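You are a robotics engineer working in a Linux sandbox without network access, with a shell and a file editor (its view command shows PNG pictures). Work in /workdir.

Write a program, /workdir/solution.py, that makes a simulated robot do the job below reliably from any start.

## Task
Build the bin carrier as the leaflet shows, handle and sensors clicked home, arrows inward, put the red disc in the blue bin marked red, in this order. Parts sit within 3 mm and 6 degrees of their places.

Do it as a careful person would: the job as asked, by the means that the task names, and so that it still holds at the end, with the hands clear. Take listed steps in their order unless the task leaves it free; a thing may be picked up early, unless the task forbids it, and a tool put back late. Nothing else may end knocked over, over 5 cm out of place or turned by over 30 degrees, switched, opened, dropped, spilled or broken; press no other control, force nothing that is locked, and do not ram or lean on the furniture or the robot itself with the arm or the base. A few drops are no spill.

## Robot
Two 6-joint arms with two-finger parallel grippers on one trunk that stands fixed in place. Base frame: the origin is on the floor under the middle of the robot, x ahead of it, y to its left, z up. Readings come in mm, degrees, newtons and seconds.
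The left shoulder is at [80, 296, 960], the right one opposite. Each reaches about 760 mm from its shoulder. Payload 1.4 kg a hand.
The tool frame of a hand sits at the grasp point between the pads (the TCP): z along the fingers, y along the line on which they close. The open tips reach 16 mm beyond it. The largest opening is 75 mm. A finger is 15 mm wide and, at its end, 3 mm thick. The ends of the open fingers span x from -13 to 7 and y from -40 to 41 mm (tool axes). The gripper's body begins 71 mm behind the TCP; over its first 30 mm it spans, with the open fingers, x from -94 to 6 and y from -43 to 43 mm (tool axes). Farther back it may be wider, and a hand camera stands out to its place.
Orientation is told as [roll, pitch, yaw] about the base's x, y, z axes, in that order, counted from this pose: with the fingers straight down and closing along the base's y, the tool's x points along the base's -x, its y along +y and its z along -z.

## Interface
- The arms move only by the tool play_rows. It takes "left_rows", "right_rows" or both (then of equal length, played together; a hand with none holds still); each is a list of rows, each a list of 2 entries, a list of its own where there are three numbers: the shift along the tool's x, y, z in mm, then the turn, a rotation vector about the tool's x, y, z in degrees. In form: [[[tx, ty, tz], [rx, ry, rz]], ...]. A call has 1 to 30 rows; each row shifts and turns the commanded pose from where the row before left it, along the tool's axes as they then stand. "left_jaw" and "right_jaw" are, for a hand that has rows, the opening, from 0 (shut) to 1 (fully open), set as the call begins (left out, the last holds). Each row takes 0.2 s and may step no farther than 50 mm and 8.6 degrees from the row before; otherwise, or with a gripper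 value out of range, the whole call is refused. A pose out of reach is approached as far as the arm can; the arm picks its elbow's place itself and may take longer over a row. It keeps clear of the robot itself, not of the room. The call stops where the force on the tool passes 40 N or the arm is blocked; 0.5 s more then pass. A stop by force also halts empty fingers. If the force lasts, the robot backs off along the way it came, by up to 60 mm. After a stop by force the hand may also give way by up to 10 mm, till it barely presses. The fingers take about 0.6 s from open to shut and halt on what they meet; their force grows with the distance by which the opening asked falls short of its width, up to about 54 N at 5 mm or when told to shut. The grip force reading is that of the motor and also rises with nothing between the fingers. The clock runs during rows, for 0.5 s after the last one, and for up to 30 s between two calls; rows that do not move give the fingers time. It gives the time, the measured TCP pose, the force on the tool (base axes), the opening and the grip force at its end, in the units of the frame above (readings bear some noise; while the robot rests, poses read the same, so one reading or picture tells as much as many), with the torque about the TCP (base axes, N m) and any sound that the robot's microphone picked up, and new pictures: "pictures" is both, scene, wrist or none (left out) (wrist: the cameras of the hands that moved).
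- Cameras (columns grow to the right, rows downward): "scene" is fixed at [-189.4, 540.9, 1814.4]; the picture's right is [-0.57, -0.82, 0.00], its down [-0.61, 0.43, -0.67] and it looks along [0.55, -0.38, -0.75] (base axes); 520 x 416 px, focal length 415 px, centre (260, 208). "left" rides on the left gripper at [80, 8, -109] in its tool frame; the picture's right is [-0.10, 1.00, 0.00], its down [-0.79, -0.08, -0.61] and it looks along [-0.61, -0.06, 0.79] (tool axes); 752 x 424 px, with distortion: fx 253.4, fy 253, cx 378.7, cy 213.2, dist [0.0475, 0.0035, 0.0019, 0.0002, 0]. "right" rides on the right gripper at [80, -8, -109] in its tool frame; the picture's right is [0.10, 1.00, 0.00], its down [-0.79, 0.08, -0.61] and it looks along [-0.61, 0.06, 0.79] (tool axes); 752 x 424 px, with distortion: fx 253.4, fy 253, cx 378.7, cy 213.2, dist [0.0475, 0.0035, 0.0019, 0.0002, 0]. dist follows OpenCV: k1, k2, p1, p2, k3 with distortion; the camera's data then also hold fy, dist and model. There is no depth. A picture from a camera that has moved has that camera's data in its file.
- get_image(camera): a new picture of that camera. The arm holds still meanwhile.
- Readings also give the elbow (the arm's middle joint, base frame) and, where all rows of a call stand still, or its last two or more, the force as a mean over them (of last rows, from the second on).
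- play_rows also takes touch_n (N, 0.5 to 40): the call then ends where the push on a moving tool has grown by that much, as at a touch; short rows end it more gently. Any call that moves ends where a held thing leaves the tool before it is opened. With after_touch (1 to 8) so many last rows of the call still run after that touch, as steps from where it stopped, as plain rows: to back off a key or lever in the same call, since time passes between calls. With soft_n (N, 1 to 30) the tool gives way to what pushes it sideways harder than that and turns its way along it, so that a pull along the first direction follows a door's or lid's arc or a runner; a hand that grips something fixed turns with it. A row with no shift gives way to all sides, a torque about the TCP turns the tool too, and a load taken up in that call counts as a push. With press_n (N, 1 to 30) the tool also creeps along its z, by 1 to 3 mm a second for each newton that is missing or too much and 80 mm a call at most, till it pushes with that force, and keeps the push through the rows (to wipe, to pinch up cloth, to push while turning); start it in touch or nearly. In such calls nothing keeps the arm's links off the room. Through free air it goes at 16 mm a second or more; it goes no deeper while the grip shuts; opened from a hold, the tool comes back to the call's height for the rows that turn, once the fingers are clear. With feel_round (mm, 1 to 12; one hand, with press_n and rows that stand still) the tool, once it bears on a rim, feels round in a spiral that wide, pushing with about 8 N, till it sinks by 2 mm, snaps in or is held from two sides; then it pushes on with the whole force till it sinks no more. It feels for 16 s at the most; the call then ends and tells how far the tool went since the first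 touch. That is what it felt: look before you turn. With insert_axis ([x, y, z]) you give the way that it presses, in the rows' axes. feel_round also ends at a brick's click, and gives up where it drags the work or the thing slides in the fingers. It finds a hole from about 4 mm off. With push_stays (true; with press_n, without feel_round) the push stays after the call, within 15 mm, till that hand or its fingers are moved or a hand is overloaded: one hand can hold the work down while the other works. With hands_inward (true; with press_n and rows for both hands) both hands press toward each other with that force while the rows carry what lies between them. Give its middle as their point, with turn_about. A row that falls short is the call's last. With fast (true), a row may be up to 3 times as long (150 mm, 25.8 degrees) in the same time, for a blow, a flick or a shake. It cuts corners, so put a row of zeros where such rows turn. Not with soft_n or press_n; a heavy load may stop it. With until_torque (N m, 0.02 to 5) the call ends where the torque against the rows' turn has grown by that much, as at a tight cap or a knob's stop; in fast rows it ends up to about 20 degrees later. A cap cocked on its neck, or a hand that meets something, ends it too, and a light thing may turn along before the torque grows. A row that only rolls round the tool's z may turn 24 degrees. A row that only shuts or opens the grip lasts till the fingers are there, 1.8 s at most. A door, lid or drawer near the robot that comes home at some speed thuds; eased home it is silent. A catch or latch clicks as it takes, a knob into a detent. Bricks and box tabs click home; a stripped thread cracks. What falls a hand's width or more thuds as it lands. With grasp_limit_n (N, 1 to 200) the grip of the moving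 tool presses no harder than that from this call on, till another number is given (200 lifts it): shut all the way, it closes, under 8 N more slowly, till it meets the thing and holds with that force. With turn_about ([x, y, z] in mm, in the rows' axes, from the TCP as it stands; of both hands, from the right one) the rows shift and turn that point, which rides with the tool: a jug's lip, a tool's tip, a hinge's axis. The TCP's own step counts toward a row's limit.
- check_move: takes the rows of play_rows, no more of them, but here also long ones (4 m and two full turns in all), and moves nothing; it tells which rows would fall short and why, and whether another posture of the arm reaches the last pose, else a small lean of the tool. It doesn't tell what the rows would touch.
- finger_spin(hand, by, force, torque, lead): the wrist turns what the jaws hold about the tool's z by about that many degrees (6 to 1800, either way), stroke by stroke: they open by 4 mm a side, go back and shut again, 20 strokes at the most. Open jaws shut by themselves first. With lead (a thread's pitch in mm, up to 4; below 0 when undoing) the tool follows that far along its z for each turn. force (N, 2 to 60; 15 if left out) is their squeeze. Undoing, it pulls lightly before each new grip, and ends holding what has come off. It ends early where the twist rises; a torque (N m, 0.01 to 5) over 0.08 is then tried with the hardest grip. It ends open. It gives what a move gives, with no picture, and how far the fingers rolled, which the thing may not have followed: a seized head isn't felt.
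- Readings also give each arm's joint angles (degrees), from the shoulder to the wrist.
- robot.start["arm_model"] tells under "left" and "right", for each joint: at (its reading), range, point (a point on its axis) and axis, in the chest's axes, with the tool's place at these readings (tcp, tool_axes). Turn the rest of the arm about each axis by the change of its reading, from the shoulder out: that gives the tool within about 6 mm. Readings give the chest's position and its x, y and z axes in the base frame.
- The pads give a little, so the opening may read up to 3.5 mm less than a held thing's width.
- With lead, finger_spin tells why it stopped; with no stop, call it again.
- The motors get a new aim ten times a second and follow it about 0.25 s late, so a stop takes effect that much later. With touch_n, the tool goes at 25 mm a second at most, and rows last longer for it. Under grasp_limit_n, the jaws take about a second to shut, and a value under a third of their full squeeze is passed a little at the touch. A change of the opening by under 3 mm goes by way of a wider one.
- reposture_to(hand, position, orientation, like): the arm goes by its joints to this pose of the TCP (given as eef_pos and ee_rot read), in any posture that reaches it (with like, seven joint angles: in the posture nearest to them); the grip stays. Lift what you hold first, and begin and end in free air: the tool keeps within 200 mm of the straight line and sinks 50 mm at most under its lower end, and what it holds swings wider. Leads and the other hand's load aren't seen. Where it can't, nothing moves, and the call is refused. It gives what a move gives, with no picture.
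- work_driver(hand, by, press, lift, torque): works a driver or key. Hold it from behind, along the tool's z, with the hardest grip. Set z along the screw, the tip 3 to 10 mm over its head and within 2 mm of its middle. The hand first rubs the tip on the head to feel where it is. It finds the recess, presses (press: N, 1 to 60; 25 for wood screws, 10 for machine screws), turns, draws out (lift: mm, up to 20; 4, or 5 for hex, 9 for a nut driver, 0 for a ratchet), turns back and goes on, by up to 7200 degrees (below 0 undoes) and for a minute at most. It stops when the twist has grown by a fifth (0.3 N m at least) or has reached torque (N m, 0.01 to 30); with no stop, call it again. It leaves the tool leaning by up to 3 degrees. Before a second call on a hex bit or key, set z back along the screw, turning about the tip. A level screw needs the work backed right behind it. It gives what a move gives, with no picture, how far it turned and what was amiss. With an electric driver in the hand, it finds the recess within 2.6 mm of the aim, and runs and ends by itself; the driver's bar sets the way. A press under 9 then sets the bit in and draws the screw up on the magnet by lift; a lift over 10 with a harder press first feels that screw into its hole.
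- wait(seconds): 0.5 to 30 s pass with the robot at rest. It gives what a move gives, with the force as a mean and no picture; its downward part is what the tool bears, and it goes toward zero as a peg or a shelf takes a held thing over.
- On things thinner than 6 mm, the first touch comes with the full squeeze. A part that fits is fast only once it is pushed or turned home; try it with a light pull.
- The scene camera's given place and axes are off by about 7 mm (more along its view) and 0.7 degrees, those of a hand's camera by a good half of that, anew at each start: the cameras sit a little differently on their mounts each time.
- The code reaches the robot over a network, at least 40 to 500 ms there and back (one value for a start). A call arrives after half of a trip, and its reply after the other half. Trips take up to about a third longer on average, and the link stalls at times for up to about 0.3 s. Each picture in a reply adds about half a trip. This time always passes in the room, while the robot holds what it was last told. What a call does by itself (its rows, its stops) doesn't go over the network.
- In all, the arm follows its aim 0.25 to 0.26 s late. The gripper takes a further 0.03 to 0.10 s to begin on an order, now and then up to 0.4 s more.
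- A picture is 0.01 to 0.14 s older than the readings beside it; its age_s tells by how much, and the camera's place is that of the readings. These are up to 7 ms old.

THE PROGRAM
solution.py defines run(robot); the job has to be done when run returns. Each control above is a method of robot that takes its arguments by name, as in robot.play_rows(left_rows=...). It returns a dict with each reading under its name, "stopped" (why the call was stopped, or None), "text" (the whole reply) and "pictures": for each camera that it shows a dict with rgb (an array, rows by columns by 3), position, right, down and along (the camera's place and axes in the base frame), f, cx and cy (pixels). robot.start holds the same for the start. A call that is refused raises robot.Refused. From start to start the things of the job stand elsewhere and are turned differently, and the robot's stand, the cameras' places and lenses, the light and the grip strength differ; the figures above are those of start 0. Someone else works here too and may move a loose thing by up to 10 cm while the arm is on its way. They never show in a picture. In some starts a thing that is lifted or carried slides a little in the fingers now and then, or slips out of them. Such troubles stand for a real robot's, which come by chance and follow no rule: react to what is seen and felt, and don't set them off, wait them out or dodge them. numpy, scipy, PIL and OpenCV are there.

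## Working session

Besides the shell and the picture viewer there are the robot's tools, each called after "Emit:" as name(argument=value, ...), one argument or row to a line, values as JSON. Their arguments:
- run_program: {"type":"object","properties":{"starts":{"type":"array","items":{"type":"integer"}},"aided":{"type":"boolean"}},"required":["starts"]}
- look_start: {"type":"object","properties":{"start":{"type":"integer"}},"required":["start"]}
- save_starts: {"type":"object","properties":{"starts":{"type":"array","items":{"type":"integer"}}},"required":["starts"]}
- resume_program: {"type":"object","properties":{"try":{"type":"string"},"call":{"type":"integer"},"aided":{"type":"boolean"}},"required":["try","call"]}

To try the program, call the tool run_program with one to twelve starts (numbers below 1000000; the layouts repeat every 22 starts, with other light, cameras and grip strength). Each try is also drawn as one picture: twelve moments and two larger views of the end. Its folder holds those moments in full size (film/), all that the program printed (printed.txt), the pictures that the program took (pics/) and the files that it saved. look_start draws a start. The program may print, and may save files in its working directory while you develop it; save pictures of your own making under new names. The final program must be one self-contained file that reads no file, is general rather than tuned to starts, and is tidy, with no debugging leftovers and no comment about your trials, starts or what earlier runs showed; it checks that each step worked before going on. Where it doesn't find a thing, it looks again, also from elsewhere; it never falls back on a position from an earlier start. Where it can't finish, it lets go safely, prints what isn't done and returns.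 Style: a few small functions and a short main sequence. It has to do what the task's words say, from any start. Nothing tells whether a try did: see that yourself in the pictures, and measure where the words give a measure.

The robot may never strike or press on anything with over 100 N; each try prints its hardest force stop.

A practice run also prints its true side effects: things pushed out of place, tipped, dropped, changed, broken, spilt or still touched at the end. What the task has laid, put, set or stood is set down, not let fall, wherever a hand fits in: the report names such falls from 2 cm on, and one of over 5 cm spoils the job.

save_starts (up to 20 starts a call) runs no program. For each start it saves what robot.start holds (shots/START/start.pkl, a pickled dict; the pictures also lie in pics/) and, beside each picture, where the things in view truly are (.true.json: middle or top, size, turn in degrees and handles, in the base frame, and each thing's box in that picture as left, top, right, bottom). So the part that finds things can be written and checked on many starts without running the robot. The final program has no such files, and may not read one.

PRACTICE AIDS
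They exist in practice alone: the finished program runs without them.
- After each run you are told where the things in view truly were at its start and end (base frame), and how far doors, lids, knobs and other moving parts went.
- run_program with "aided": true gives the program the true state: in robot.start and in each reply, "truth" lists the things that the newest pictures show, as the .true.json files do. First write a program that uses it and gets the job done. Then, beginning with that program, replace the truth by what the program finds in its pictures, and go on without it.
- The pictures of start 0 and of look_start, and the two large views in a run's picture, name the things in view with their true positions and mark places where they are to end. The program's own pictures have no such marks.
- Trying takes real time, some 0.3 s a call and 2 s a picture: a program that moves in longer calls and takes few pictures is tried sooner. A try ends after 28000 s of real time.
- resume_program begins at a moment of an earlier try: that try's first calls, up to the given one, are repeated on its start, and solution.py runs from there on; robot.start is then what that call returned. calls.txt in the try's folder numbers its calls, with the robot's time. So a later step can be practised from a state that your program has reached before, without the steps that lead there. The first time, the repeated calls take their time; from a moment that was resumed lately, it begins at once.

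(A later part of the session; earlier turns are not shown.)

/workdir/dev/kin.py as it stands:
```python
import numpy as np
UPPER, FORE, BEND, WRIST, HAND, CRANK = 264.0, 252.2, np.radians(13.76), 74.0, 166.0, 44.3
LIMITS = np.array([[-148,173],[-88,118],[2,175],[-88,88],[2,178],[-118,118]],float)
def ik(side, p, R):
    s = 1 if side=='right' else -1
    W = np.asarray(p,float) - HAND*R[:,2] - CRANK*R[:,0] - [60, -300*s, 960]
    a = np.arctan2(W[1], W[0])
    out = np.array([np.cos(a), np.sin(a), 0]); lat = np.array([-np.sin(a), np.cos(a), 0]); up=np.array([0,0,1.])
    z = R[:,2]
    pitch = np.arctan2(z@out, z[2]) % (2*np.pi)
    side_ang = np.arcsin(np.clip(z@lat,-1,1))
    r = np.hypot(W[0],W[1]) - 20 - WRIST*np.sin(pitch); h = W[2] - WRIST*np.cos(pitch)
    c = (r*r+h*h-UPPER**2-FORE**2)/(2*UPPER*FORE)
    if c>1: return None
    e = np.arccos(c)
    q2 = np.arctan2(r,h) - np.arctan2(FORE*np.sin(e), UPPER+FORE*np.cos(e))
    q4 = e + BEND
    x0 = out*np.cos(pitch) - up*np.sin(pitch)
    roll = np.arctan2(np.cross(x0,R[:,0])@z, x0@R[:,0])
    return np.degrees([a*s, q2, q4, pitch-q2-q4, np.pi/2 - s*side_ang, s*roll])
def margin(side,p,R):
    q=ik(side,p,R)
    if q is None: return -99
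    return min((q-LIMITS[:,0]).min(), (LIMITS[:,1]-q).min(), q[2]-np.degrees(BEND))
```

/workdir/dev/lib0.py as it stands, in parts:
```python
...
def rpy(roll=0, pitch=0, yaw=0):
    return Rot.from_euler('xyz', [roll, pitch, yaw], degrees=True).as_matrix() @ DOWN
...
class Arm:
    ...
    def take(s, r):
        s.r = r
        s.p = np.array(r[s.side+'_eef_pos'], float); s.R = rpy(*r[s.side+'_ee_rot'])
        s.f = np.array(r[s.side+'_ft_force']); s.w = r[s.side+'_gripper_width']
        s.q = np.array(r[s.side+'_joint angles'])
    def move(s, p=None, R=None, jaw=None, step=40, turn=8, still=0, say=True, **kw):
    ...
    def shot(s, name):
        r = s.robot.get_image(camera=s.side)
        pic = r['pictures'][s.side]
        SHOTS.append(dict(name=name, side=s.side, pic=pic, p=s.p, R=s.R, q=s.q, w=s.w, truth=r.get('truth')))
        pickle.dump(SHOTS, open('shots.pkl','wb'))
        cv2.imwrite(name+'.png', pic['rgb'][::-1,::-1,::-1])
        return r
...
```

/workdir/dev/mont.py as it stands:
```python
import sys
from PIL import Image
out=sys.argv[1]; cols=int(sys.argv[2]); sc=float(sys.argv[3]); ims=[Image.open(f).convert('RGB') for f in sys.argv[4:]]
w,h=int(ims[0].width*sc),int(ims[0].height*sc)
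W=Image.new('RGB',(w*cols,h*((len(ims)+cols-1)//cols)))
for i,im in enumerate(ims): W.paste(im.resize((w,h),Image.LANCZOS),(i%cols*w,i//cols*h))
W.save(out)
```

View /workdir/pics/a.png

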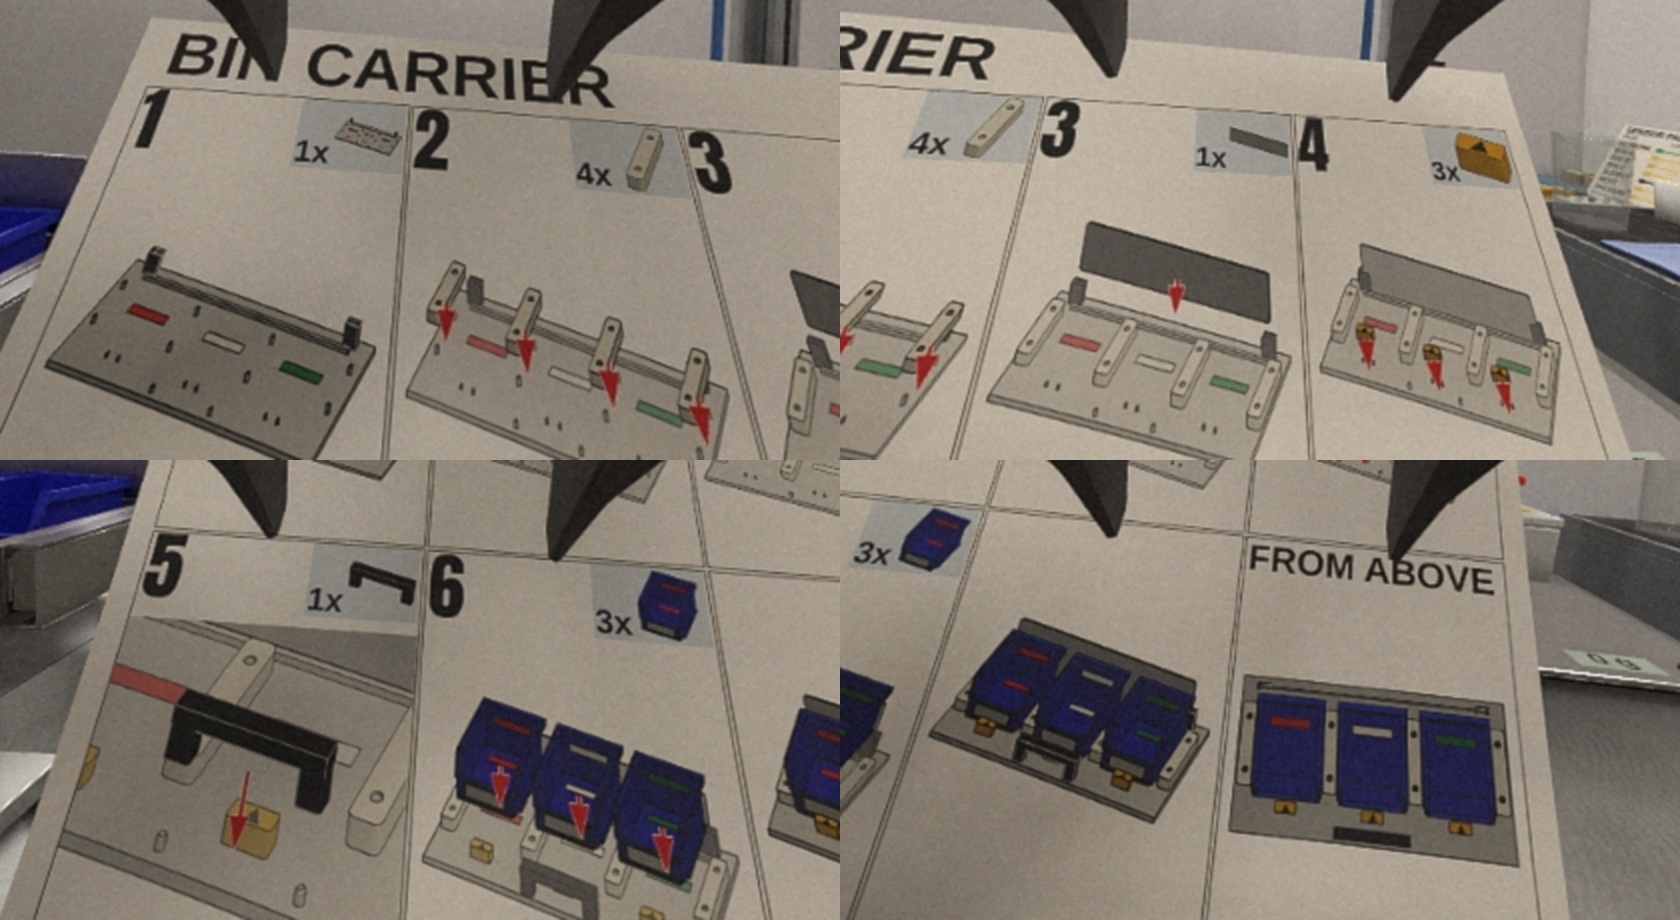

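View /workdir/pics/b.png

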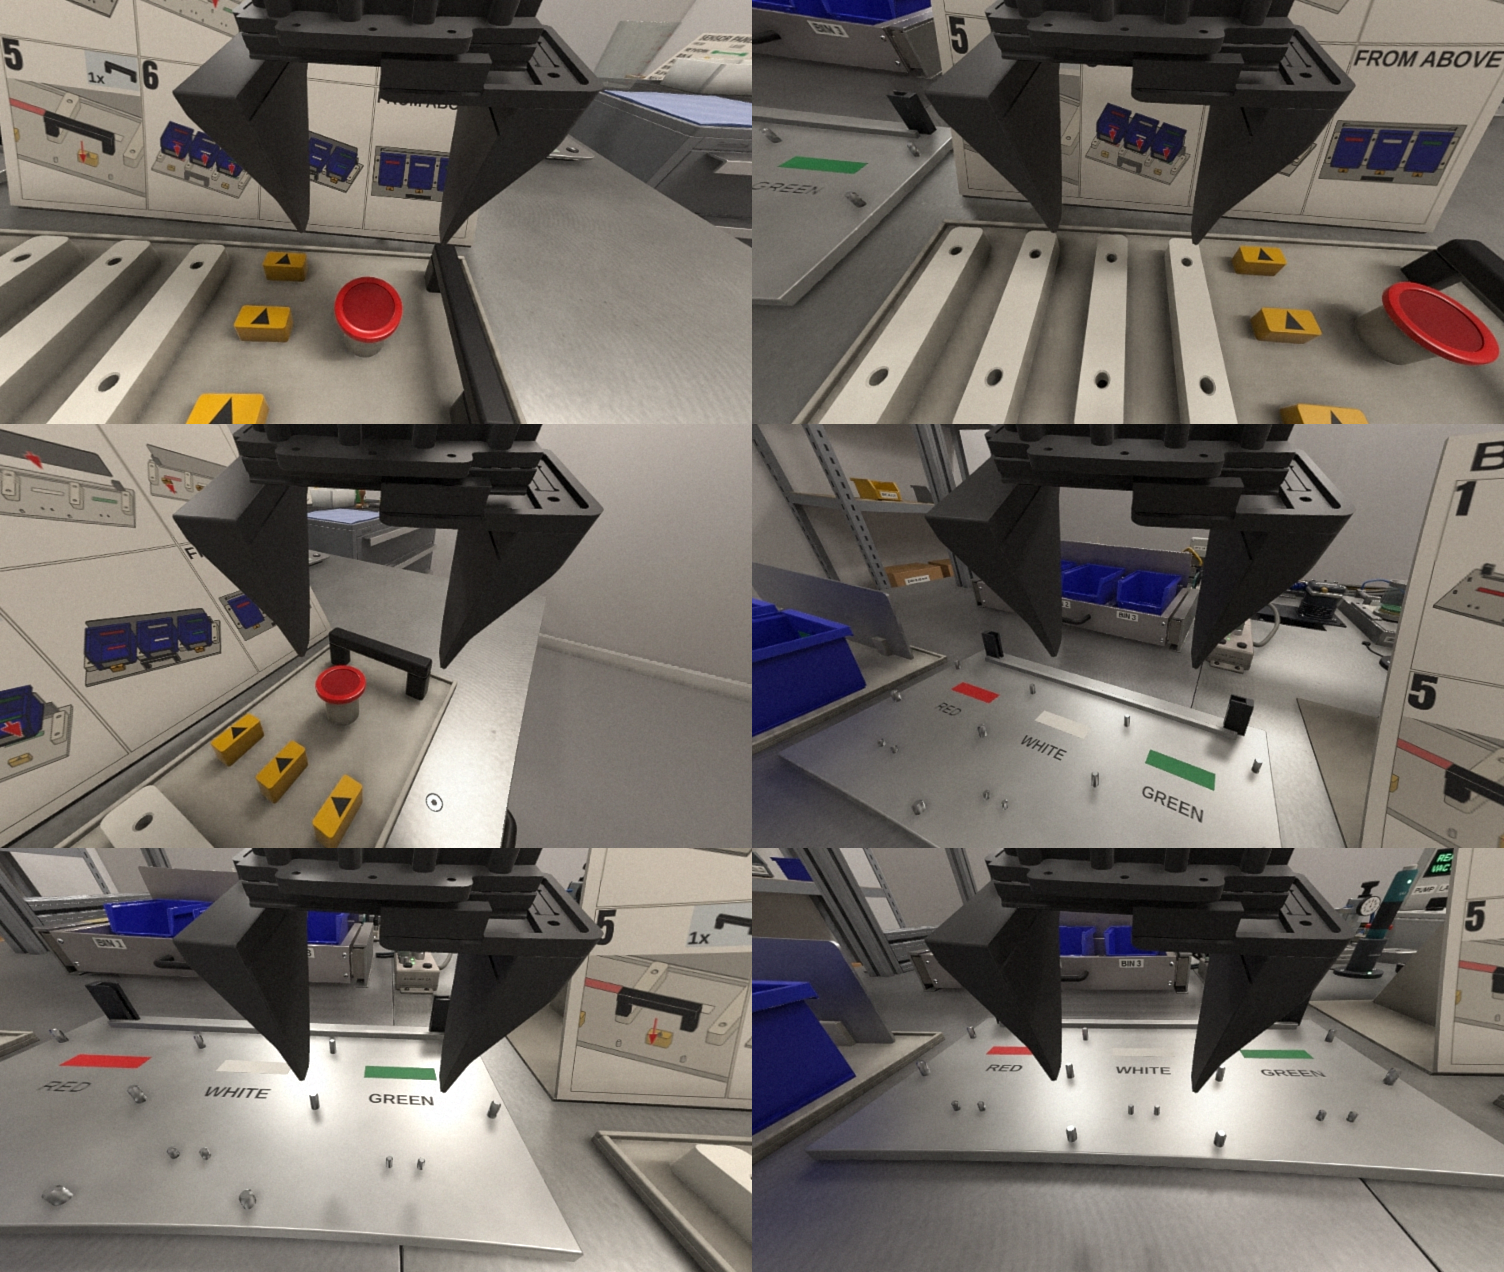

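View /workdir/pics/c.png

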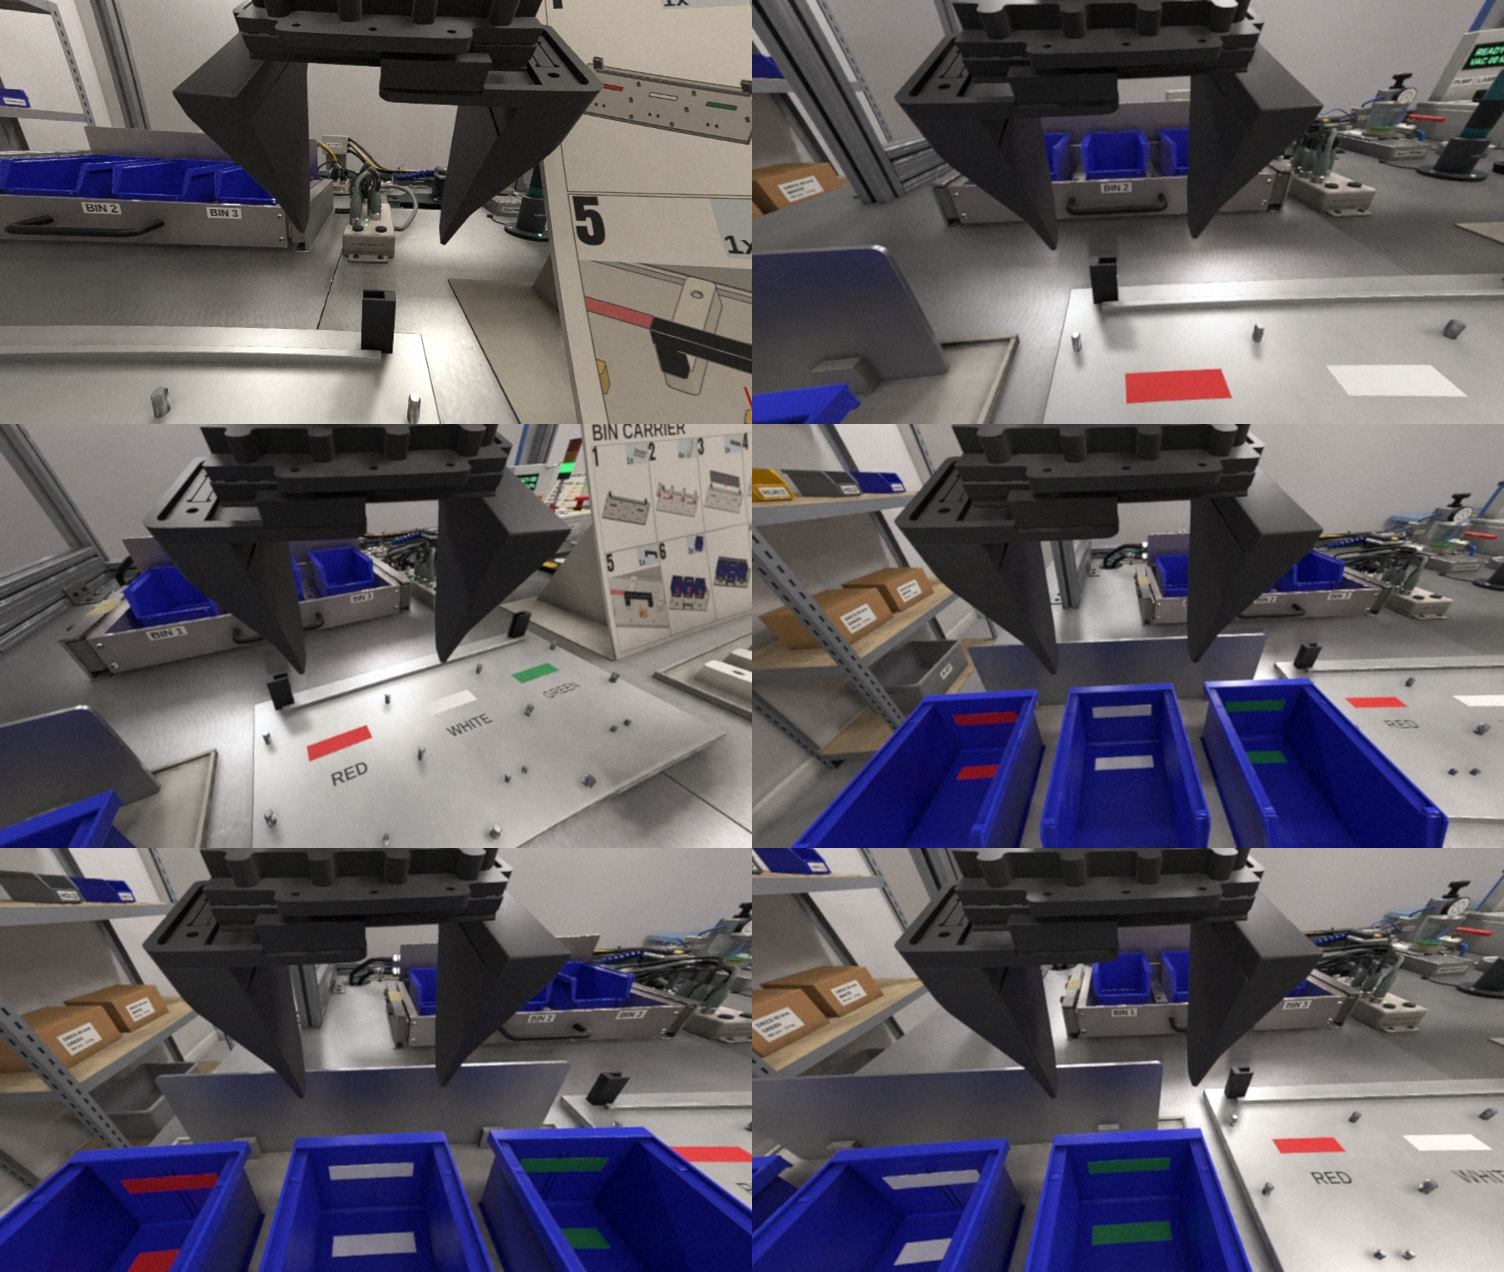

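```bash
cd /workdir; cat > dev/ba0.py <<'E'
exec(open('dev/lib0.py').read())
from scipy.optimize import least_squares
S={s['name']:s for s in pickle.load(open('runs/003_start0/shots.pkl','rb'))}
# hand-picked points, upright picture coordinates
obs={
'p1':dict(FL=(779-752,757-424),BR=(1266-752,731-424),g_bl=(1151-752,750-424),g_br=(1215-752,773-424),g_fr=(1215-752,791-424),g_fl=(1144-752,766-424),r_bl=(962-752,682-424),r_br=(999-752,695-424),r_fr=(989-752,703-424),r_fl=(951-752,689-424),
  G0b=(955-752,659-424),G0f=(893-752,690-424),G1b=(1032-752,684-424),G1f=(980-752,727-424),G2b=(1127-752,716-424),G2f=(1094-752,774-424),G3b=(1259-752,761-424),H0=(917-752,804-424),S1l=(986-752,793-424),S1r=(1003-752,801-424),S0l=(880-752,739-424),S0r=(892-752,746-424)),
'p2':dict(FR=(583,1252-848),g_bl=(365,1066-848),g_br=(433,1068-848),g_fr=(437,1080-848),g_fl=(364,1078-848),r_bl=(73,1054-848),r_br=(151,1057-848),r_fr=(141,1068-848),r_fl=(59,1065-848),
  G0b=(54,1029-848),G1b=(197,1035-848),G1f=(132,1089-848),G2b=(332,1040-848),G2f=(313,1095-848),G3f=(496,1102-848),H0=(51,1191-848),H1=(245,1193-848),S1l=(171,1149-848),S1r=(203,1149-848),S2l=(389,1158-848),S2r=(421,1159-848)),
'p3':dict(FL=(806-752,1150-848),g_bl=(1239-752,1050-848),g_br=(1303-752,1050-848),g_fr=(1314-752,1059-848),g_fl=(1246-752,1058-848),r_bl=(993-752,1047-848),r_fl=(985-752,1055-848),
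  G0b=(970-752,1027-848),G0f=(920-752,1062-848),G1b=(1085-752,1028-848),G1f=(1069-752,1065-848),G3b=(1324-752,1029-848),G3f=(1396-752,1070-848),H0=(1071-752,1129-848),H1=(1221-752,1133-848),S0l=(954-752,1102-848),S0r=(980-752,1103-848),S1l=(1131-752,1106-848),S1r=(1157-752,1107-848),S2l=(1323-752,1111-848),S2r=(1354-752,1112-848)),
'p6':dict(BL=(254,706-424),FR=(726,733-424),g_bl=(512,674-424),g_br=(548,664-424),g_fr=(559,671-424),g_fl=(521,683-424),r_bl=(307,746-424),r_br=(367,726-424),r_fr=(372,740-424),r_fl=(309,762-424),
  G0b=(265,733-424),G0f=(267,814-424),G1b=(387,694-424),G1f=(422,748-424),G2b=(480,664-424),G2f=(532,705-424),G3f=(617,673-424),H0=(497,829-424),H1=(592,777-424),S1l=(508,776-424),S1r=(526,767-424)),
'p7':dict(BL=(1071-752,290),r_bl=(1126-752,373),r_br=(1222-752,369),r_fr=(1231-752,398),r_fl=(1126-752,403),G0b=(1075-752,336),G1b=(1260-752,326),G2b=(1460-752,322)),
}
names=['sx0','sx1','sw','pitch','gxf','gxb','gh','sx','sd','sh','hx','hd','hh','gp']
g0=np.array([20,38,60,120,-30,50,12,-65,8,8,-88,45,12,120.])
def pts(g):
    g=dict(zip(names,g)); P=dict(FL=(-102,200,0),FR=(-102,-200,0),BL=(102,200,0),BR=(102,-200,0))
    for c,y in (('r',g['pitch']),('g',-g['pitch'])):
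        P[c+'_bl']=(g['sx1'],y+g['sw']/2,0);P[c+'_br']=(g['sx1'],y-g['sw']/2,0);P[c+'_fl']=(g['sx0'],y+g['sw']/2,0);P[c+'_fr']=(g['sx0'],y-g['sw']/2,0)
    for i in range(4):
        y=(1.5-i)*g['gp'];P[f'G{i}f']=(g['gxf'],y,g['gh']);P[f'G{i}b']=(g['gxb'],y,g['gh'])
    for i in range(3):
        y=(1-i)*g['pitch'];P[f'S{i}l']=(g['sx'],y+g['sd'],g['sh']);P[f'S{i}r']=(g['sx'],y-g['sd'],g['sh'])
    P['H0']=(g['hx'],g['hd'],g['hh']);P['H1']=(g['hx'],-g['hd'],g['hh'])
    return P
def proj(pic,d,X,p):
    Rc=np.array([pic['right'],pic['down'],pic['along']]).T; dR=Rot.from_rotvec(d[3:],degrees=True).as_matrix()
    Rc=dR@Rc; c=p+dR@(pic['position']-p)+d[:3]
    K=np.array([[pic['f'],0,pic['cx']],[0,pic['fy'],pic['cy']],[0,0,1]])
    uv=cv2.projectPoints((X-c)@Rc,np.zeros(3),np.zeros(3),K,np.array(pic['dist']))[0][:,0]
    return np.array([751,423])-uv
def res(x):
    P=pts(x[:len(g0)]);r=[]
    for i,(n,o) in enumerate(obs.items()):
        X=np.array([P[k] for k in o])+[512,-5,858]
        r.append((proj(S[n]['pic'],x[len(g0)+6*i:][:6],X,S[n]['p'])-np.array(list(o.values()))).ravel())
    return np.concatenate(r)
s=least_squares(res,np.r_[g0,np.zeros(6*len(obs))],loss='soft_l1')
print(dict(zip(names,s.x.round(1).tolist()))); print(s.x[len(g0):].reshape(-1,6)); print(np.std(s.fun),abs(s.fun).max())
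E
python3 dev/ba0.py
```

```text
{'sx0': 9.8, 'sx1': 25.4, 'sw': 59.9, 'pitch': 124.9, 'gxf': -25.7, 'gxb': 45.3, 'gh': 12.7, 'sx': -67.5, 'sd': 9.0, 'sh': 7.1, 'hx': -91.6, 'hd': 45.3, 'hh': 9.1, 'gp': 124.7}
[[ 0.4 10.6  1.8  1.8 -4.9 -2.6]
 [-0.3  9.7 -2.9  1.  -5.8 -2.4]
 [-2.9 15.  -1.2  2.5 -5.4 -2.6]
 [ 0.3  0.6 -3.6 -0.2 -0.2  3.4]
 [-1.7 -1.2 -3.6 -0.3 -1.6  3.2]]
1.0930033736705986 8.399229126564933
```

```bash
cd /workdir; cat > dev/e3.py <<'E'
def run(robot):
    L,R=Arm(robot,'left'),Arm(robot,'right')
    log=[]
    def mv(A,*a,**k):
        r=A.move(*a,say=False,**k)
        dq=ik(A.side,A.p,A.R)-ik(A.side,A.cp,A.cR)
        print(r['time_s'],A.cp,'p',A.p,'err',A.p-A.cp,'dq',np.array2string(dq,precision=2),'f',A.f,r['stopped'])
        return r
    mv(R,[259,-592,1000],rpy(0,-10,0)); mv(L,[299,244,1000],rpy(0,-10,0))
    mv(R,[400,-300,1000],rpy(0,-15,0))
    mv(R,[430,-100,920],rpy(0,-5,0))
    for w in (75,50,30,15,0):
        mv(R,jaw=w,still=3); R.shot(f'rj{w}')
    for ax in range(3):
        e=np.eye(3)[ax]
        for k in [1]*7+[-1]*10+[1]*3: mv(R,R.cp+e*k*1.5)
    print('hold'); mv(R,still=15)
    print('plate push')
    mv(R,[385,-15,900],rpy(0,-5,0))
    r=mv(R,[385,-15,850],touch_n=6,step=5); print(r['text'])
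    R.cp=R.p.copy(); R.cR=R.R.copy()
    mv(R,R.cp+[0,0,5]); mv(R,still=2)
    for i in range(14):
        mv(R,R.cp+[4,0,0])
    r=R.shot('push'); print([t for t in r['truth'] if 'plate' in t['name']])
    mv(R,R.cp+[-30,0,0]);mv(R,R.cp+[0,0,50]); mv(R,[400,-300,1000],rpy(0,-15,0))
    mv(L,[400,100,1000],rpy(0,-15,0))
    mv(L,[430,100,920],rpy(0,-5,0))
    for w in (75,50,30,15,0):
        mv(L,jaw=w,still=3); L.shot(f'lj{w}')
    print(' '*2500)
E
cat dev/lib0.py dev/kin.py dev/e3.py > solution.py
```

```text
(no output)
```

Emit:
run_program(
  starts=[0],
  aided=true,
)

```text
start 0: the program ran to its end; ended at 111 s after 109 calls; force stops 0; side effects: none; picture: runs/004_start0/film.png
truly, at the start (base frame, mm): carrier plate middle [512.0, -5.0, 876.0], turned -90.0 degrees; bin guide middle [407.0, -293.0, 866.0], turned -88.0 degrees; bin guide middle [409.0, -345.0, 866.0], turned -88.0 degrees; bin guide middle [411.0, -397.0, 866.0], turned -88.0 degrees; bin guide middle [413.0, -449.0, 866.0], turned -88.0 degrees; splash shield middle [552.0, 432.0, 906.0], turned -90.0 degrees; carrier bin middle [434.0, 569.0, 895.0], turned -90.0 degrees; carrier bin middle [435.0, 432.0, 895.0], turned -90.0 degrees; carrier bin middle [435.0, 295.0, 895.0], turned -90.0 degrees; bin sensor middle [369.0, -508.0, 865.0], turned -88.0 degrees; bin sensor middle [415.0, -506.0, 865.0], turned -88.0 degrees; bin sensor middle [461.0, -505.0, 865.0], turned -88.0 degrees; pull handle middle [419.0, -626.0, 876.0], turned 2.0 degrees; red disc middle [417.0, -570.0, 890.0], turned 92.0 degrees; blue bin marked red top [442.0, 569.0, 859.0], turned -90.0 degrees; guide parts tray middle [413.0, -458.0, 869.0], turned -88.0 degrees
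truly, at the end (base frame, mm): carrier plate middle [512.0, -5.0, 876.0], turned -90.0 degrees; bin guide middle [407.0, -293.0, 866.0], turned -88.0 degrees; bin guide middle [409.0, -345.0, 866.0], turned -88.0 degrees; bin guide middle [411.0, -397.0, 866.0], turned -88.0 degrees; bin guide middle [413.0, -449.0, 866.0], turned -88.0 degrees; splash shield middle [552.0, 432.0, 906.0], turned -90.0 degrees; carrier bin middle [434.0, 569.0, 895.0], turned -90.0 degrees; carrier bin middle [435.0, 432.0, 895.0], turned -90.0 degrees; carrier bin middle [435.0, 295.0, 895.0], turned -90.0 degrees; bin sensor middle [369.0, -508.0, 865.0], turned -88.0 degrees; bin sensor middle [415.0, -506.0, 865.0], turned -88.0 degrees; bin sensor middle [461.0, -505.0, 865.0], turned -88.0 degrees; pull handle middle [419.0, -626.0, 876.0], turned 2.0 degrees; red disc middle [417.0, -570.0, 890.0], turned 92.0 degrees; blue bin marked red top [442.0, 569.0, 859.0], turned -90.0 degrees; guide parts tray middle [413.0, -458.0, 869.0], turned -88.0 degrees
```

```bash
cd /workdir; grep -v '^left_\|^chest' runs/004_start0/printed.txt | sed 's/  */ /g' | head -118
```

```text
1.3 [ 259. -592. 1000.] p [ 258.9 -591.7 994.9] err [-0.1 0.3 -5.1] dq [ 0.07 0.11 1.03 -0.83 0.15 0.22] f [-0.1 0.9 -2.4] None
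2.6 [ 299. 244. 1000.] p [298.3 243.7 996.1] err [-0.7 -0.3 -3.9] dq [-0.09 0.21 0.71 -0.48 -0.33 -0.17] f [-2.2 1.3 -2.7] None
5.1 [ 400. -300. 1000.] p [ 396.4 -301.1 1001.2] err [-3.6 -1.1 1.2] dq [-0.33 -0.2 -0.07 0.88 -0.46 -0.61] f [-4. -0.7 -3.1] None
7.0 [ 430. -100. 920.] p [ 427.2 -102.2 922.5] err [-2.8 -2.2 2.5] dq [ 0. -1.11 1.26 -0.31 0.14 -0.5 ] f [-6.3 -3.5 -1.6] None
8.5 [ 430. -100. 920.] p [ 428.4 -101.6 922.6] err [-1.6 -1.6 2.6] dq [ 0. -1. 1.04 -0.42 0.14 -0.51] f [-1.7 -0.8 0.5] None
10.6 [ 430. -100. 920.] p [ 428.9 -101.3 922.7] err [-1.1 -1.3 2.7] dq [-0.08 -0.85 0.77 -0.3 -0.08 -0.4 ] f [-0.2 0. 0.5] None
12.6 [ 430. -100. 920.] p [ 428.2 -101.1 922.9] err [-1.8 -1.1 2.9] dq [ 0.07 -0.73 0.54 0.04 0.15 -0.34] f [-1.1 -0.9 -0.6] None
14.7 [ 430. -100. 920.] p [ 428.5 -101.2 922.8] err [-1.5 -1.2 2.8] dq [-0.01 -0.73 0.56 -0.02 0.07 -0.21] f [1. 0.4 0.3] None
16.5 [ 430. -100. 920.] p [ 428.6 -101.3 922.7] err [-1.4 -1.3 2.7] dq [-0.02 -0.72 0.56 -0.03 0.07 -0.23] f [0.7 0.4 0.7] None
17.8 [ 431.5 -100. 920. ] p [ 429.2 -101.7 922.6] err [-2.3 -1.7 2.6] dq [-0.02 -1. 1.07 -0.25 0.08 -0.13] f [-5.1 -2.5 -1.1] None
18.7 [ 433. -100. 920.] p [ 430.5 -100.9 921.8] err [-2.5 -0.9 1.8] dq [ 0.1 -1.07 1.35 -0.55 0.13 -0.02] f [-2.2 -1.1 -0.9] None
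19.6 [ 434.5 -100. 920. ] p [433. -99.6 922. ] err [-1.5 0.4 2. ] dq [ 0.17 -0.81 0.88 -0.46 0.09 0.05] f [-2. -1.5 -1.2] None
20.5 [ 436. -100. 920.] p [ 434.4 -100. 922. ] err [-1.6 0. 2. ] dq [ 0.13 -0.9 1.02 -0.53 0.09 0.01] f [-3.2 -1.1 -0.9] None
21.4 [ 437.5 -100. 920. ] p [435.5 -99.9 921.3] err [-2. 0.1 1.3] dq [ 0.16 -1. 1.37 -0.76 0.1 0.14] f [-2.9 -1. -0.8] None
22.3 [ 439. -100. 920.] p [437.6 -99.7 921.1] err [-1.4 0.3 1.1] dq [ 0.18 -0.78 1.03 -0.61 0.19 0.16] f [-8.2 -3.3 -2.4] None
23.2 [ 440.5 -100. 920. ] p [439. -99.7 921.2] err [-1.5 0.3 1.2] dq [ 0.17 -0.98 1.35 -0.85 0.14 0.15] f [-2.1 -1.2 -1.6] None
24.2 [ 439. -100. 920.] p [ 438.2 -100.2 920.9] err [-0.8 -0.2 0.9] dq [ 0.02 -0.52 0.65 -0.36 -0. 0.01] f [-7.1 -3.4 -3. ] None
25.1 [ 437.5 -100. 920. ] p [ 437.9 -100. 921.2] err [0.4 0. 1.2] dq [ 0.03 -0.22 0.07 -0.12 0.13 -0.08] f [-0.9 0.8 0.3] None
26.0 [ 436. -100. 920.] p [ 435.2 -100. 919.2] err [-0.8 0. -0.8] dq [ 0.11 0.02 0.16 -0. 0.13 -0.09] f [2.5 0.8 1.4] None
26.9 [ 434.5 -100. 920. ] p [ 433.9 -101.1 917.7] err [-0.6 -1.1 -2.3] dq [-0.01 0.36 -0.05 0.22 0.17 -0.19] f [2.8 0.9 1. ] None
27.8 [ 433. -100. 920.] p [ 432.8 -102.3 918.3] err [-0.2 -2.3 -1.7] dq [-0.21 0.25 0. 0.23 0.07 -0.29] f [8.1 4.3 1.6] None
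28.7 [ 431.5 -100. 920. ] p [ 430.4 -102.4 917.8] err [-1.1 -2.4 -2.2] dq [-0.15 0.17 0.25 0.18 0.11 -0.33] f [ 2.9 1.3 -0.3] None
29.7 [ 430. -100. 920.] p [ 429.9 -102.6 918.1] err [-0.1 -2.6 -1.9] dq [-0.23 0.4 -0.19 0.4 0.11 -0.41] f [2.5 0.7 1.5] None
30.6 [ 428.5 -100. 920. ] p [ 428.2 -102.7 918. ] err [-0.3 -2.7 -2. ] dq [-0.23 0.34 -0.06 0.33 0.1 -0.41] f [1.9 0.3 0.2] None
31.5 [ 427. -100. 920.] p [ 427. -102.3 916.9] err [ 0. -2.3 -3.1] dq [-0.2 0.47 -0.02 0.17 0.11 -0.38] f [2.9 1.3 0.6] None
32.4 [ 425.5 -100. 920. ] p [ 425.9 -102.2 917.5] err [ 0.4 -2.2 -2.5] dq [-0.25 0.52 -0.25 0.29 0.01 -0.43] f [7.7 2.2 1.4] None
33.3 [ 427. -100. 920.] p [ 426.2 -102.1 917.7] err [-0.8 -2.1 -2.3] dq [-0.15 0.13 0.34 0.01 0.06 -0.33] f [-4.6 -2.1 -1.5] None
34.2 [ 428.5 -100. 920. ] p [ 426.8 -101.7 918.8] err [-1.7 -1.7 -1.2] dq [-0.05 -0.31 0.8 -0.24 0.07 -0.24] f [-1. -0.3 -1.2] None
35.1 [ 430. -100. 920.] p [ 429.6 -100.9 920.9] err [-0.4 -0.9 0.9] dq [-0.06 -0.32 0.31 -0.09 0.03 -0.16] f [-4.6 -2.3 -1.6] None
36.0 [430. -98.5 920. ] p [430.5 -99.6 921.4] err [ 0.5 -1.1 1.4] dq [-0.13 -0.12 -0.13 0.15 0.03 -0.23] f [-2.3 -1.5 -1.1] None
37.0 [430. -97. 920.] p [429.9 -98.7 921.3] err [-0.1 -1.7 1.3] dq [-0.15 -0.45 0.45 -0.18 0.07 -0.25] f [-0.2 -0.9 0.6] None
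37.9 [430. -95.5 920. ] p [429.7 -97.2 921.4] err [-0.3 -1.7 1.4] dq [-0.15 -0.39 0.33 -0.04 0.02 -0.35] f [-1.4 -0.2 -0.2] None
38.8 [430. -94. 920.] p [429.8 -95.6 921.5] err [-0.2 -1.6 1.5] dq [-0.14 -0.36 0.25 0.01 0.02 -0.34] f [-1. -1.7 -0.3] None
39.7 [430. -92.5 920. ] p [429.6 -93.8 921.3] err [-0.4 -1.3 1.3] dq [-0.09 -0.37 0.32 -0.05 0.02 -0.3 ] f [-1.2 -1. -0.3] None
40.6 [430. -91. 920.] p [430.9 -92.9 921.5] err [ 0.9 -1.9 1.5] dq [-0.22 -0.23 0.02 0.01 0.06 -0.43] f [-1.4 -0.5 -0.3] None
41.5 [430. -89.5 920. ] p [430.2 -90.2 921.4] err [ 0.2 -0.7 1.4] dq [-0.08 -0.3 0.17 -0.11 -0.02 -0.29] f [-2.1 -0.9 -0.4] None
42.5 [430. -91. 920.] p [430.6 -90.9 921.3] err [0.6 0.1 1.3] dq [-0.02 -0.1 -0.15 0.02 -0.01 -0.13] f [0.9 0.6 1.1] None
43.4 [430. -92.5 920. ] p [430.1 -92. 920.8] err [0.1 0.5 0.8] dq [ 0.07 -0.01 -0.17 0.1 0.05 0.06] f [1.7 2. 0.8] None
44.3 [430. -94. 920.] p [429.7 -93.1 919.6] err [-0.3 0.9 -0.4] dq [ 0.13 0.21 -0.25 0.18 0.05 0.14] f [0.3 0.4 2.2] None
45.2 [430. -95.5 920. ] p [429.2 -94.4 918.1] err [-0.8 1.1 -1.9] dq [ 0.19 0.37 -0.17 0.16 0.06 0.2 ] f [1.5 0. 0.5] None
46.1 [430. -97. 920.] p [428. -96.4 917.1] err [-2. 0.6 -2.9] dq [0.2 0.27 0.25 0.07 0.06 0.22] f [6.3 3.5 1.1] None
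47.0 [430. -98.5 920. ] p [428.2 -98.3 917.2] err [-1.8 0.2 -2.8] dq [0.14 0.27 0.23 0.09 0.05 0.16] f [1.6 1.4 0.6] None
47.9 [ 430. -100. 920.] p [428.2 -99.8 916.6] err [-1.8 0.2 -3.4] dq [ 0.14 0.27 0.37 -0.05 0.05 0.16] f [2.4 1. 0.8] None
48.9 [ 430. -101.5 920. ] p [ 428.6 -101.7 916.5] err [-1.4 -0.2 -3.5] dq [ 0.07 0.32 0.31 -0.04 0.05 0.09] f [ 1.2 0.8 -0.4] None
49.8 [ 430. -103. 920.] p [ 429.1 -102.9 917.1] err [-0.9 0.1 -2.9] dq [0.1 0.38 0.07 0.05 0.1 0.11] f [1.5 0.8 0.5] None
50.7 [ 430. -104.5 920. ] p [ 428.9 -104.7 917.1] err [-1.1 -0.2 -2.9] dq [ 0.09 0.45 -0.04 0.22 0.15 0.11] f [2.8 2.1 0.3] None
51.6 [ 430. -103. 920.] p [ 428.8 -104.3 917. ] err [-1.2 -1.3 -3. ] dq [-0.03 0.28 0.26 0.08 0.14 -0.01] f [0.9 0.4 0.8] None
52.5 [ 430. -101.5 920. ] p [ 428.9 -103.5 917.5] err [-1.1 -2. -2.5] dq [-0.13 0.07 0.5 -0.08 0.08 -0.21] f [-0.7 0.2 -0.3] None
53.4 [ 430. -100. 920.] p [ 429.2 -102.5 918.2] err [-0.8 -2.5 -1.8] dq [-0.18 -0.03 0.48 -0.07 0.11 -0.36] f [-2.2 -1.7 -0.8] None
54.3 [ 430. -100. 921.5] p [ 429.1 -102.4 919.1] err [-0.9 -2.4 -2.4] dq [-0.16 -0.04 0.65 -0.21 0.11 -0.35] f [-1.3 -0.5 -0.6] None
55.2 [ 430. -100. 923.] p [ 429.8 -101.7 922.2] err [-0.2 -1.7 -0.8] dq [-0.16 -0.1 0.36 -0.14 0.02 -0.35] f [-1.1 -1. -0.2] None
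56.2 [ 430. -100. 924.5] p [ 430.3 -101.6 923.7] err [ 0.3 -1.6 -0.8] dq [-0.16 -0.07 0.3 -0.2 0.06 -0.35] f [-1.3 -1.3 -0.8] None
57.1 [ 430. -100. 926.] p [ 429.6 -101.6 924.2] err [-0.4 -1.6 -1.8] dq [-0.1 -0.09 0.57 -0.31 0.11 -0.29] f [-0.5 0.1 -0.7] None
58.0 [ 430. -100. 927.5] p [ 429.9 -101.6 926.1] err [-0.1 -1.6 -1.4] dq [-0.15 -0.07 0.45 -0.26 0.02 -0.34] f [5.6 1.8 0. ] None
58.9 [ 430. -100. 929.] p [ 430. -101.2 928.3] err [ 0. -1.2 -0.7] dq [-0.09 -0.1 0.33 -0.19 0.07 -0.29] f [5.5 2.3 1.3] None
59.8 [ 430. -100. 930.5] p [ 429.6 -102.1 928.4] err [-0.4 -2.1 -2.1] dq [-0.18 -0.07 0.61 -0.29 0.07 -0.27] f [-1.9 -2. -0.6] None
60.7 [ 430. -100. 929.] p [ 429.6 -101.6 928.3] err [-0.4 -1.6 -0.7] dq [-0.12 0.02 0.15 0.09 0.07 -0.3 ] f [ 1. -0.4 0.3] None
61.6 [ 430. -100. 927.5] p [ 429.5 -101.8 927.8] err [-0.5 -1.8 0.3] dq [-0.13 -0.02 -0.01 0.29 0.07 -0.32] f [ 1.2 -0.7 0.4] None
62.6 [ 430. -100. 926.] p [ 429.8 -101.7 926.6] err [-0.2 -1.7 0.6] dq [-0.12 -0.04 -0.06 0.27 0.11 -0.31] f [ 0.6 0.2 -0.1] None
63.5 [ 430. -100. 924.5] p [ 429.9 -101.5 925.5] err [-0.1 -1.5 1. ] dq [-0.14 -0.04 -0.15 0.31 0.02 -0.33] f [0.9 1.4 0.3] None
64.4 [ 430. -100. 923.] p [ 429.3 -102. 922.7] err [-0.7 -2. -0.3] dq [-0.15 -0.11 0.27 0.1 0.07 -0.24] f [1. 0.3 0.5] None
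65.3 [ 430. -100. 921.5] p [ 430.2 -101.8 921.8] err [ 0.2 -1.8 0.3] dq [-0.2 -0.01 -0.04 0.17 0.02 -0.29] f [0.8 1.3 0.4] None
66.2 [ 430. -100. 920.] p [ 430.5 -101.6 921.8] err [ 0.5 -1.6 1.8] dq [-0.17 -0.02 -0.38 0.43 0.07 -0.27] f [-0.8 -0.9 0.4] None
67.1 [ 430. -100. 918.5] p [ 430.1 -101.4 920.9] err [ 0.1 -1.4 2.4] dq [-0.11 -0.2 -0.22 0.37 0.12 -0.21] f [ 0.9 0.5 -0.2] None
68.0 [ 430. -100. 917.] p [ 429.7 -101. 918.1] err [-0.3 -1. 1.1] dq [-0.07 -0.04 -0.18 0.34 0.02 -0.26] f [-0.6 -1.3 2.1] None
69.0 [ 430. -100. 915.5] p [ 430.6 -101.6 918.2] err [ 0.6 -1.6 2.7] dq [-0.16 -0.11 -0.44 0.49 0.11 -0.26] f [-0.6 0.5 1.1] None
69.9 [ 430. -100. 917.] p [ 430.5 -101.3 918.3] err [ 0.5 -1.3 1.3] dq [-0.12 -0.09 -0.15 0.19 0.12 -0.22] f [-0.7 -1. 0.8] None
70.8 [ 430. -100. 918.5] p [ 430.3 -101.5 918.4] err [ 0.3 -1.5 -0.1] dq [-0.15 -0.06 0.12 -0.03 0.07 -0.25] f [-0.3 -1.4 0.1] None
71.7 [ 430. -100. 920.] p [ 429.8 -102. 918.8] err [-0.2 -2. -1.2] dq [-0.18 -0.25 0.68 -0.4 0.07 -0.28] f [-2.3 -0.7 -1.1] None
hold
75.6 [ 430. -100. 920.] p [ 429.5 -101.5 918.6] err [-0.5 -1.5 -1.4] dq [-0.12 -0.15 0.58 -0.3 0.03 -0.22] f [-0.3 0.3 -0.5] None
plate push
76.9 [385. -15. 900.] p [382.8 -16.6 900.4] err [-2.2 -1.6 0.4] dq [-0.06 -0.37 0.59 0.08 -0.27 -0.34] f [-2.1 -1.4 0.7] None
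78.2 [385. -15. 850.] p [384.1 -15.3 898.7] err [-0.9 -0.3 48.7] dq [-0.08 -2.05 -7.63 9.63 -0.38 -0.38] f [-1.1 0.3 -0.7] stopped in row 3 (right hand): the force on the tool changed by as much as was asked; the commanded pose now lies on the row's line, as far along as the tool got
time_s: 78.2
right_eef_pos: [384.1, -15.3, 898.7]
right_ee_rot: [0.3, -4.8, 0.3]
right_ft_force: [-1.1, 0.3, -0.7]
right_ft_torque: [0.0, -0.01, -0.02]
right_gripper_width: 0.0
right_grip_force: 41.5
right_joint angles: [38.7, 42.2, 0.0, 64.8, 69.2, 92.8, 38.4]
right_elbow: [214.0, -177.0, 1156.0]
right joints allow a turn about the tool's z of: [80.0, -160.0]
stopped in row 3 (right hand): the force on the tool changed by as much as was asked; the commanded pose now lies on the row's line, as far along as the tool got
79.1 [384.1 -15.3 903.7] p [383.7 -14.9 902.2] err [-0.4 0.4 -1.5] dq [ 0.08 0.17 0.06 -0.09 0.02 0.08] f [-0.7 -1.7 -0.9] None
80.5 [384.1 -15.3 903.7] p [383.9 -15. 902.4] err [-0.2 0.3 -1.3] dq [ 0.05 0.19 -0.02 -0.03 0.02 0.06] f [-1.1 -0.4 -0.4] None
81.4 [388.1 -15.3 903.7] p [386.4 -13.9 904.6] err [-1.7 1.4 0.9] dq [ 0.25 -0.32 0.34 -0.13 0.02 0.45] f [-6.7 -4.7 -2.5] None
82.3 [392.1 -15.3 903.7] p [390.4 -14.5 905.3] err [-1.7 0.8 1.6] dq [ 0.22 -0.38 0.27 0.05 0.1 0.51] f [-4.1 -3. -1. ] None
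83.2 [396.1 -15.3 903.7] p [395. -14.1 904.7] err [-1.1 1.2 1. ] dq [ 0.21 -0.16 0.05 0.06 0.1 0.5 ] f [-2. -1.2 -0.3] None
84.1 [400.1 -15.3 903.7] p [398.4 -14.3 905.4] err [-1.7 1. 1.7] dq [ 0.23 -0.35 0.22 0.08 0.1 0.53] f [-2.9 -2.9 -1. ] None
85.0 [404.1 -15.3 903.7] p [402.6 -13.5 905.3] err [-1.5 1.8 1.6] dq [ 0.29 -0.16 -0.1 0.21 0.11 0.68] f [-2.9 -3.1 0.2] None
85.9 [408.1 -15.3 903.7] p [407.2 -14.5 906. ] err [-0.9 0.8 2.3] dq [ 0.17 -0.31 0.01 0.17 0.16 0.56] f [-3.4 -1.8 -0.6] None
86.8 [412.1 -15.3 903.7] p [411.8 -14.3 905.4] err [-0.3 1. 1.7] dq [ 0.15 0.1 -0.59 0.48 0.17 0.45] f [-4.4 -3.2 -1.7] None
87.8 [416.1 -15.3 903.7] p [416.3 -14. 906.3] err [0.2 1.3 2.6] dq [ 0.13 0.13 -0.85 0.58 0.16 0.52] f [-1.7 -1.2 -1.6] None
88.7 [420.1 -15.3 903.7] p [418.7 -13.6 906.3] err [-1.4 1.7 2.6] dq [ 0.29 -0.02 -0.58 0.6 0.18 0.59] f [-3.7 -3.1 -1.1] None
89.6 [424.1 -15.3 903.7] p [424.1 -14.1 906.5] err [0. 1.2 2.8] dq [ 0.15 0.36 -1.32 0.95 0.17 0.45] f [-3.5 -1.6 -0.8] None
90.5 [428.1 -15.3 903.7] p [427.7 -14.1 906.6] err [-0.4 1.2 2.9] dq [ 0.19 0.12 -0.91 0.71 0.23 0.49] f [-3.3 -2.5 -1.1] None
91.4 [432.1 -15.3 903.7] p [431.3 -13.5 906.8] err [-0.8 1.8 3.1] dq [ 0.27 0.18 -1.07 0.82 0.25 0.67] f [-7.8 -5.3 -1.8] None
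92.3 [436.1 -15.3 903.7] p [436.3 -14. 906.9] err [0.2 1.3 3.2] dq [ 0.16 0.56 -1.83 1.19 0.24 0.55] f [1. 1.3 1.1] None
93.2 [440.1 -15.3 903.7] p [439.4 -14.1 906.9] err [-0.7 1.2 3.2] dq [ 0.23 1.04 -2.76 1.91 0.28 0.53] f [2.4 2.4 1.4] None
[{'name': 'carrier plate', 'centre': [512.0, -5.0, 876.0], 'size': [400.0, 204.0, 52.0], 'yaw': -90.0, 'tilt': 0, 'foot_top_z': [850.0, 902.0]}]
94.5 [410.1 -15.3 903.7] p [413.9 -14.8 905.5] err [3.8 0.5 1.8] dq [-0.15 -0.03 -0.43 -0.36 0.24 0. ] f [4.8 3.2 1. ] None
95.6 [410.1 -15.3 953.7] p [410.6 -17.2 953.3] err [ 0.5 -1.9 -0.4] dq [-0.11 -1.4 2.64 -1.65 0.29 -0.14] f [-3.1 -2.4 -0.8] None
97.9 [ 400. -300. 1000.] p [ 399.2 -301.2 1000.8] err [-0.8 -1.2 0.8] dq [ 0.09 -0.35 0.25 -0.09 0.78 0.67] f [3.9 0.5 1.4] None
99.6 [ 400. 100. 1000.] p [399.3 99.8 997.6] err [-0.7 -0.2 -2.4] dq [-0.13 -0.42 1.17 -0.95 -0.56 -0.34] f [-5.8 3.4 -4.2] None
101.0 [430. 100. 920.] p [427.6 97.1 917.9] err [-2.4 -2.9 -2.1] dq [ 0.44 -0.16 0.75 -0.54 -0.12 0.14] f [-0.2 0.7 0.4] None
102.5 [430. 100. 920.] p [428. 97.6 917.9] err [-2. -2.4 -2.1] dq [ 0.37 -0.23 0.87 -0.67 -0.08 0.17] f [-2.1 0.7 -1.5] None
104.5 [430. 100. 920.] p [428. 97.6 917.9] err [-2. -2.4 -2.1] dq [ 0.37 -0.23 0.87 -0.67 -0.08 0.17] f [-2.3 1.2 0.1] None
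106.6 [430. 100. 920.] p [428.1 97.6 917.9] err [-1.9 -2.4 -2.1] dq [ 0.36 -0.21 0.82 -0.66 -0.08 0.16] f [-1.6 0.9 -0.2] None
108.7 [430. 100. 920.] p [428.1 97.6 918. ] err [-1.9 -2.4 -2. ] dq [ 0.36 -0.21 0.8 -0.63 -0.08 0.16] f [-2.5 -0.3 -0.9] None
110.7 [430. 100. 920.] p [428. 97.5 918.1] err [-2. -2.5 -1.9] dq [ 0.38 -0.22 0.8 -0.62 -0.08 0.18] f [-2.2 -0.1 -0.8] None
 
```

```bash
cd /workdir; cat > dev/e4.py <<'E'
def run(robot):
    L,R=Arm(robot,'left'),Arm(robot,'right')
    def mv(A,*a,**k):
        r=A.move(*a,say=False,**k)
        dq=ik(A.side,A.p,A.R)-ik(A.side,A.cp,A.cR)
        print(A.cp,'p',A.p,'dq',np.array2string(dq,precision=1),'f',A.f,r['stopped'])
        return r
    R.move([259,-592,1000],rpy(0,-10,0),say=False); L.move([299,244,1000],rpy(0,-10,0),say=False)
    R.move([400,-300,1000],rpy(0,-15,0),jaw=0,say=False)
    rng=np.random.default_rng(0)
    for i in range(6):
        R.move(np.array([420,-100,940])+rng.uniform(-30,30,3),rpy(0,-10,0),say=False)
        e0=R.p-R.cp; r0=Rot.from_matrix(R.R@R.cR.T).as_rotvec(degrees=True)
        pts=[np.zeros(3)]+[a*np.array([np.cos(k*2.1),np.sin(k*2.1),np.cos(k*np.pi)*.7]) for k,a in enumerate(np.linspace(4,0,10))]
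        R.take(robot.play_rows(right_rows=[[list(b-a),[0,0,0]] for a,b in zip(pts,pts[1:])]))
        print('before',e0,r0,'after',R.p-R.cp,Rot.from_matrix(R.R@R.cR.T).as_rotvec(degrees=True))
    mv(R,[385,-15,900],rpy(0,0,0))
    for z in (875,870,865,860,855,850,840,830,850,860,865,870): mv(R,[385,-15,z],still=2)
    for i in range(9):
        mv(R,R.cp+[8,0,0],still=2)
    r=R.shot('push'); print([t for t in r['truth'] if 'plate' in t['name']])
    mv(R,R.cp+[-50,0,0]);mv(R,R.cp+[0,0,50])
    print(' '*2500)
E
cat dev/lib0.py dev/kin.py dev/e4.py > solution.py; cd runs/004_start0; python3 ../../dev/mont.py ../../pics/a.png 2 1 rj50.png lj50.png rj15.png lj15.png rj0.png lj0.png
```

```text
(no output)
```

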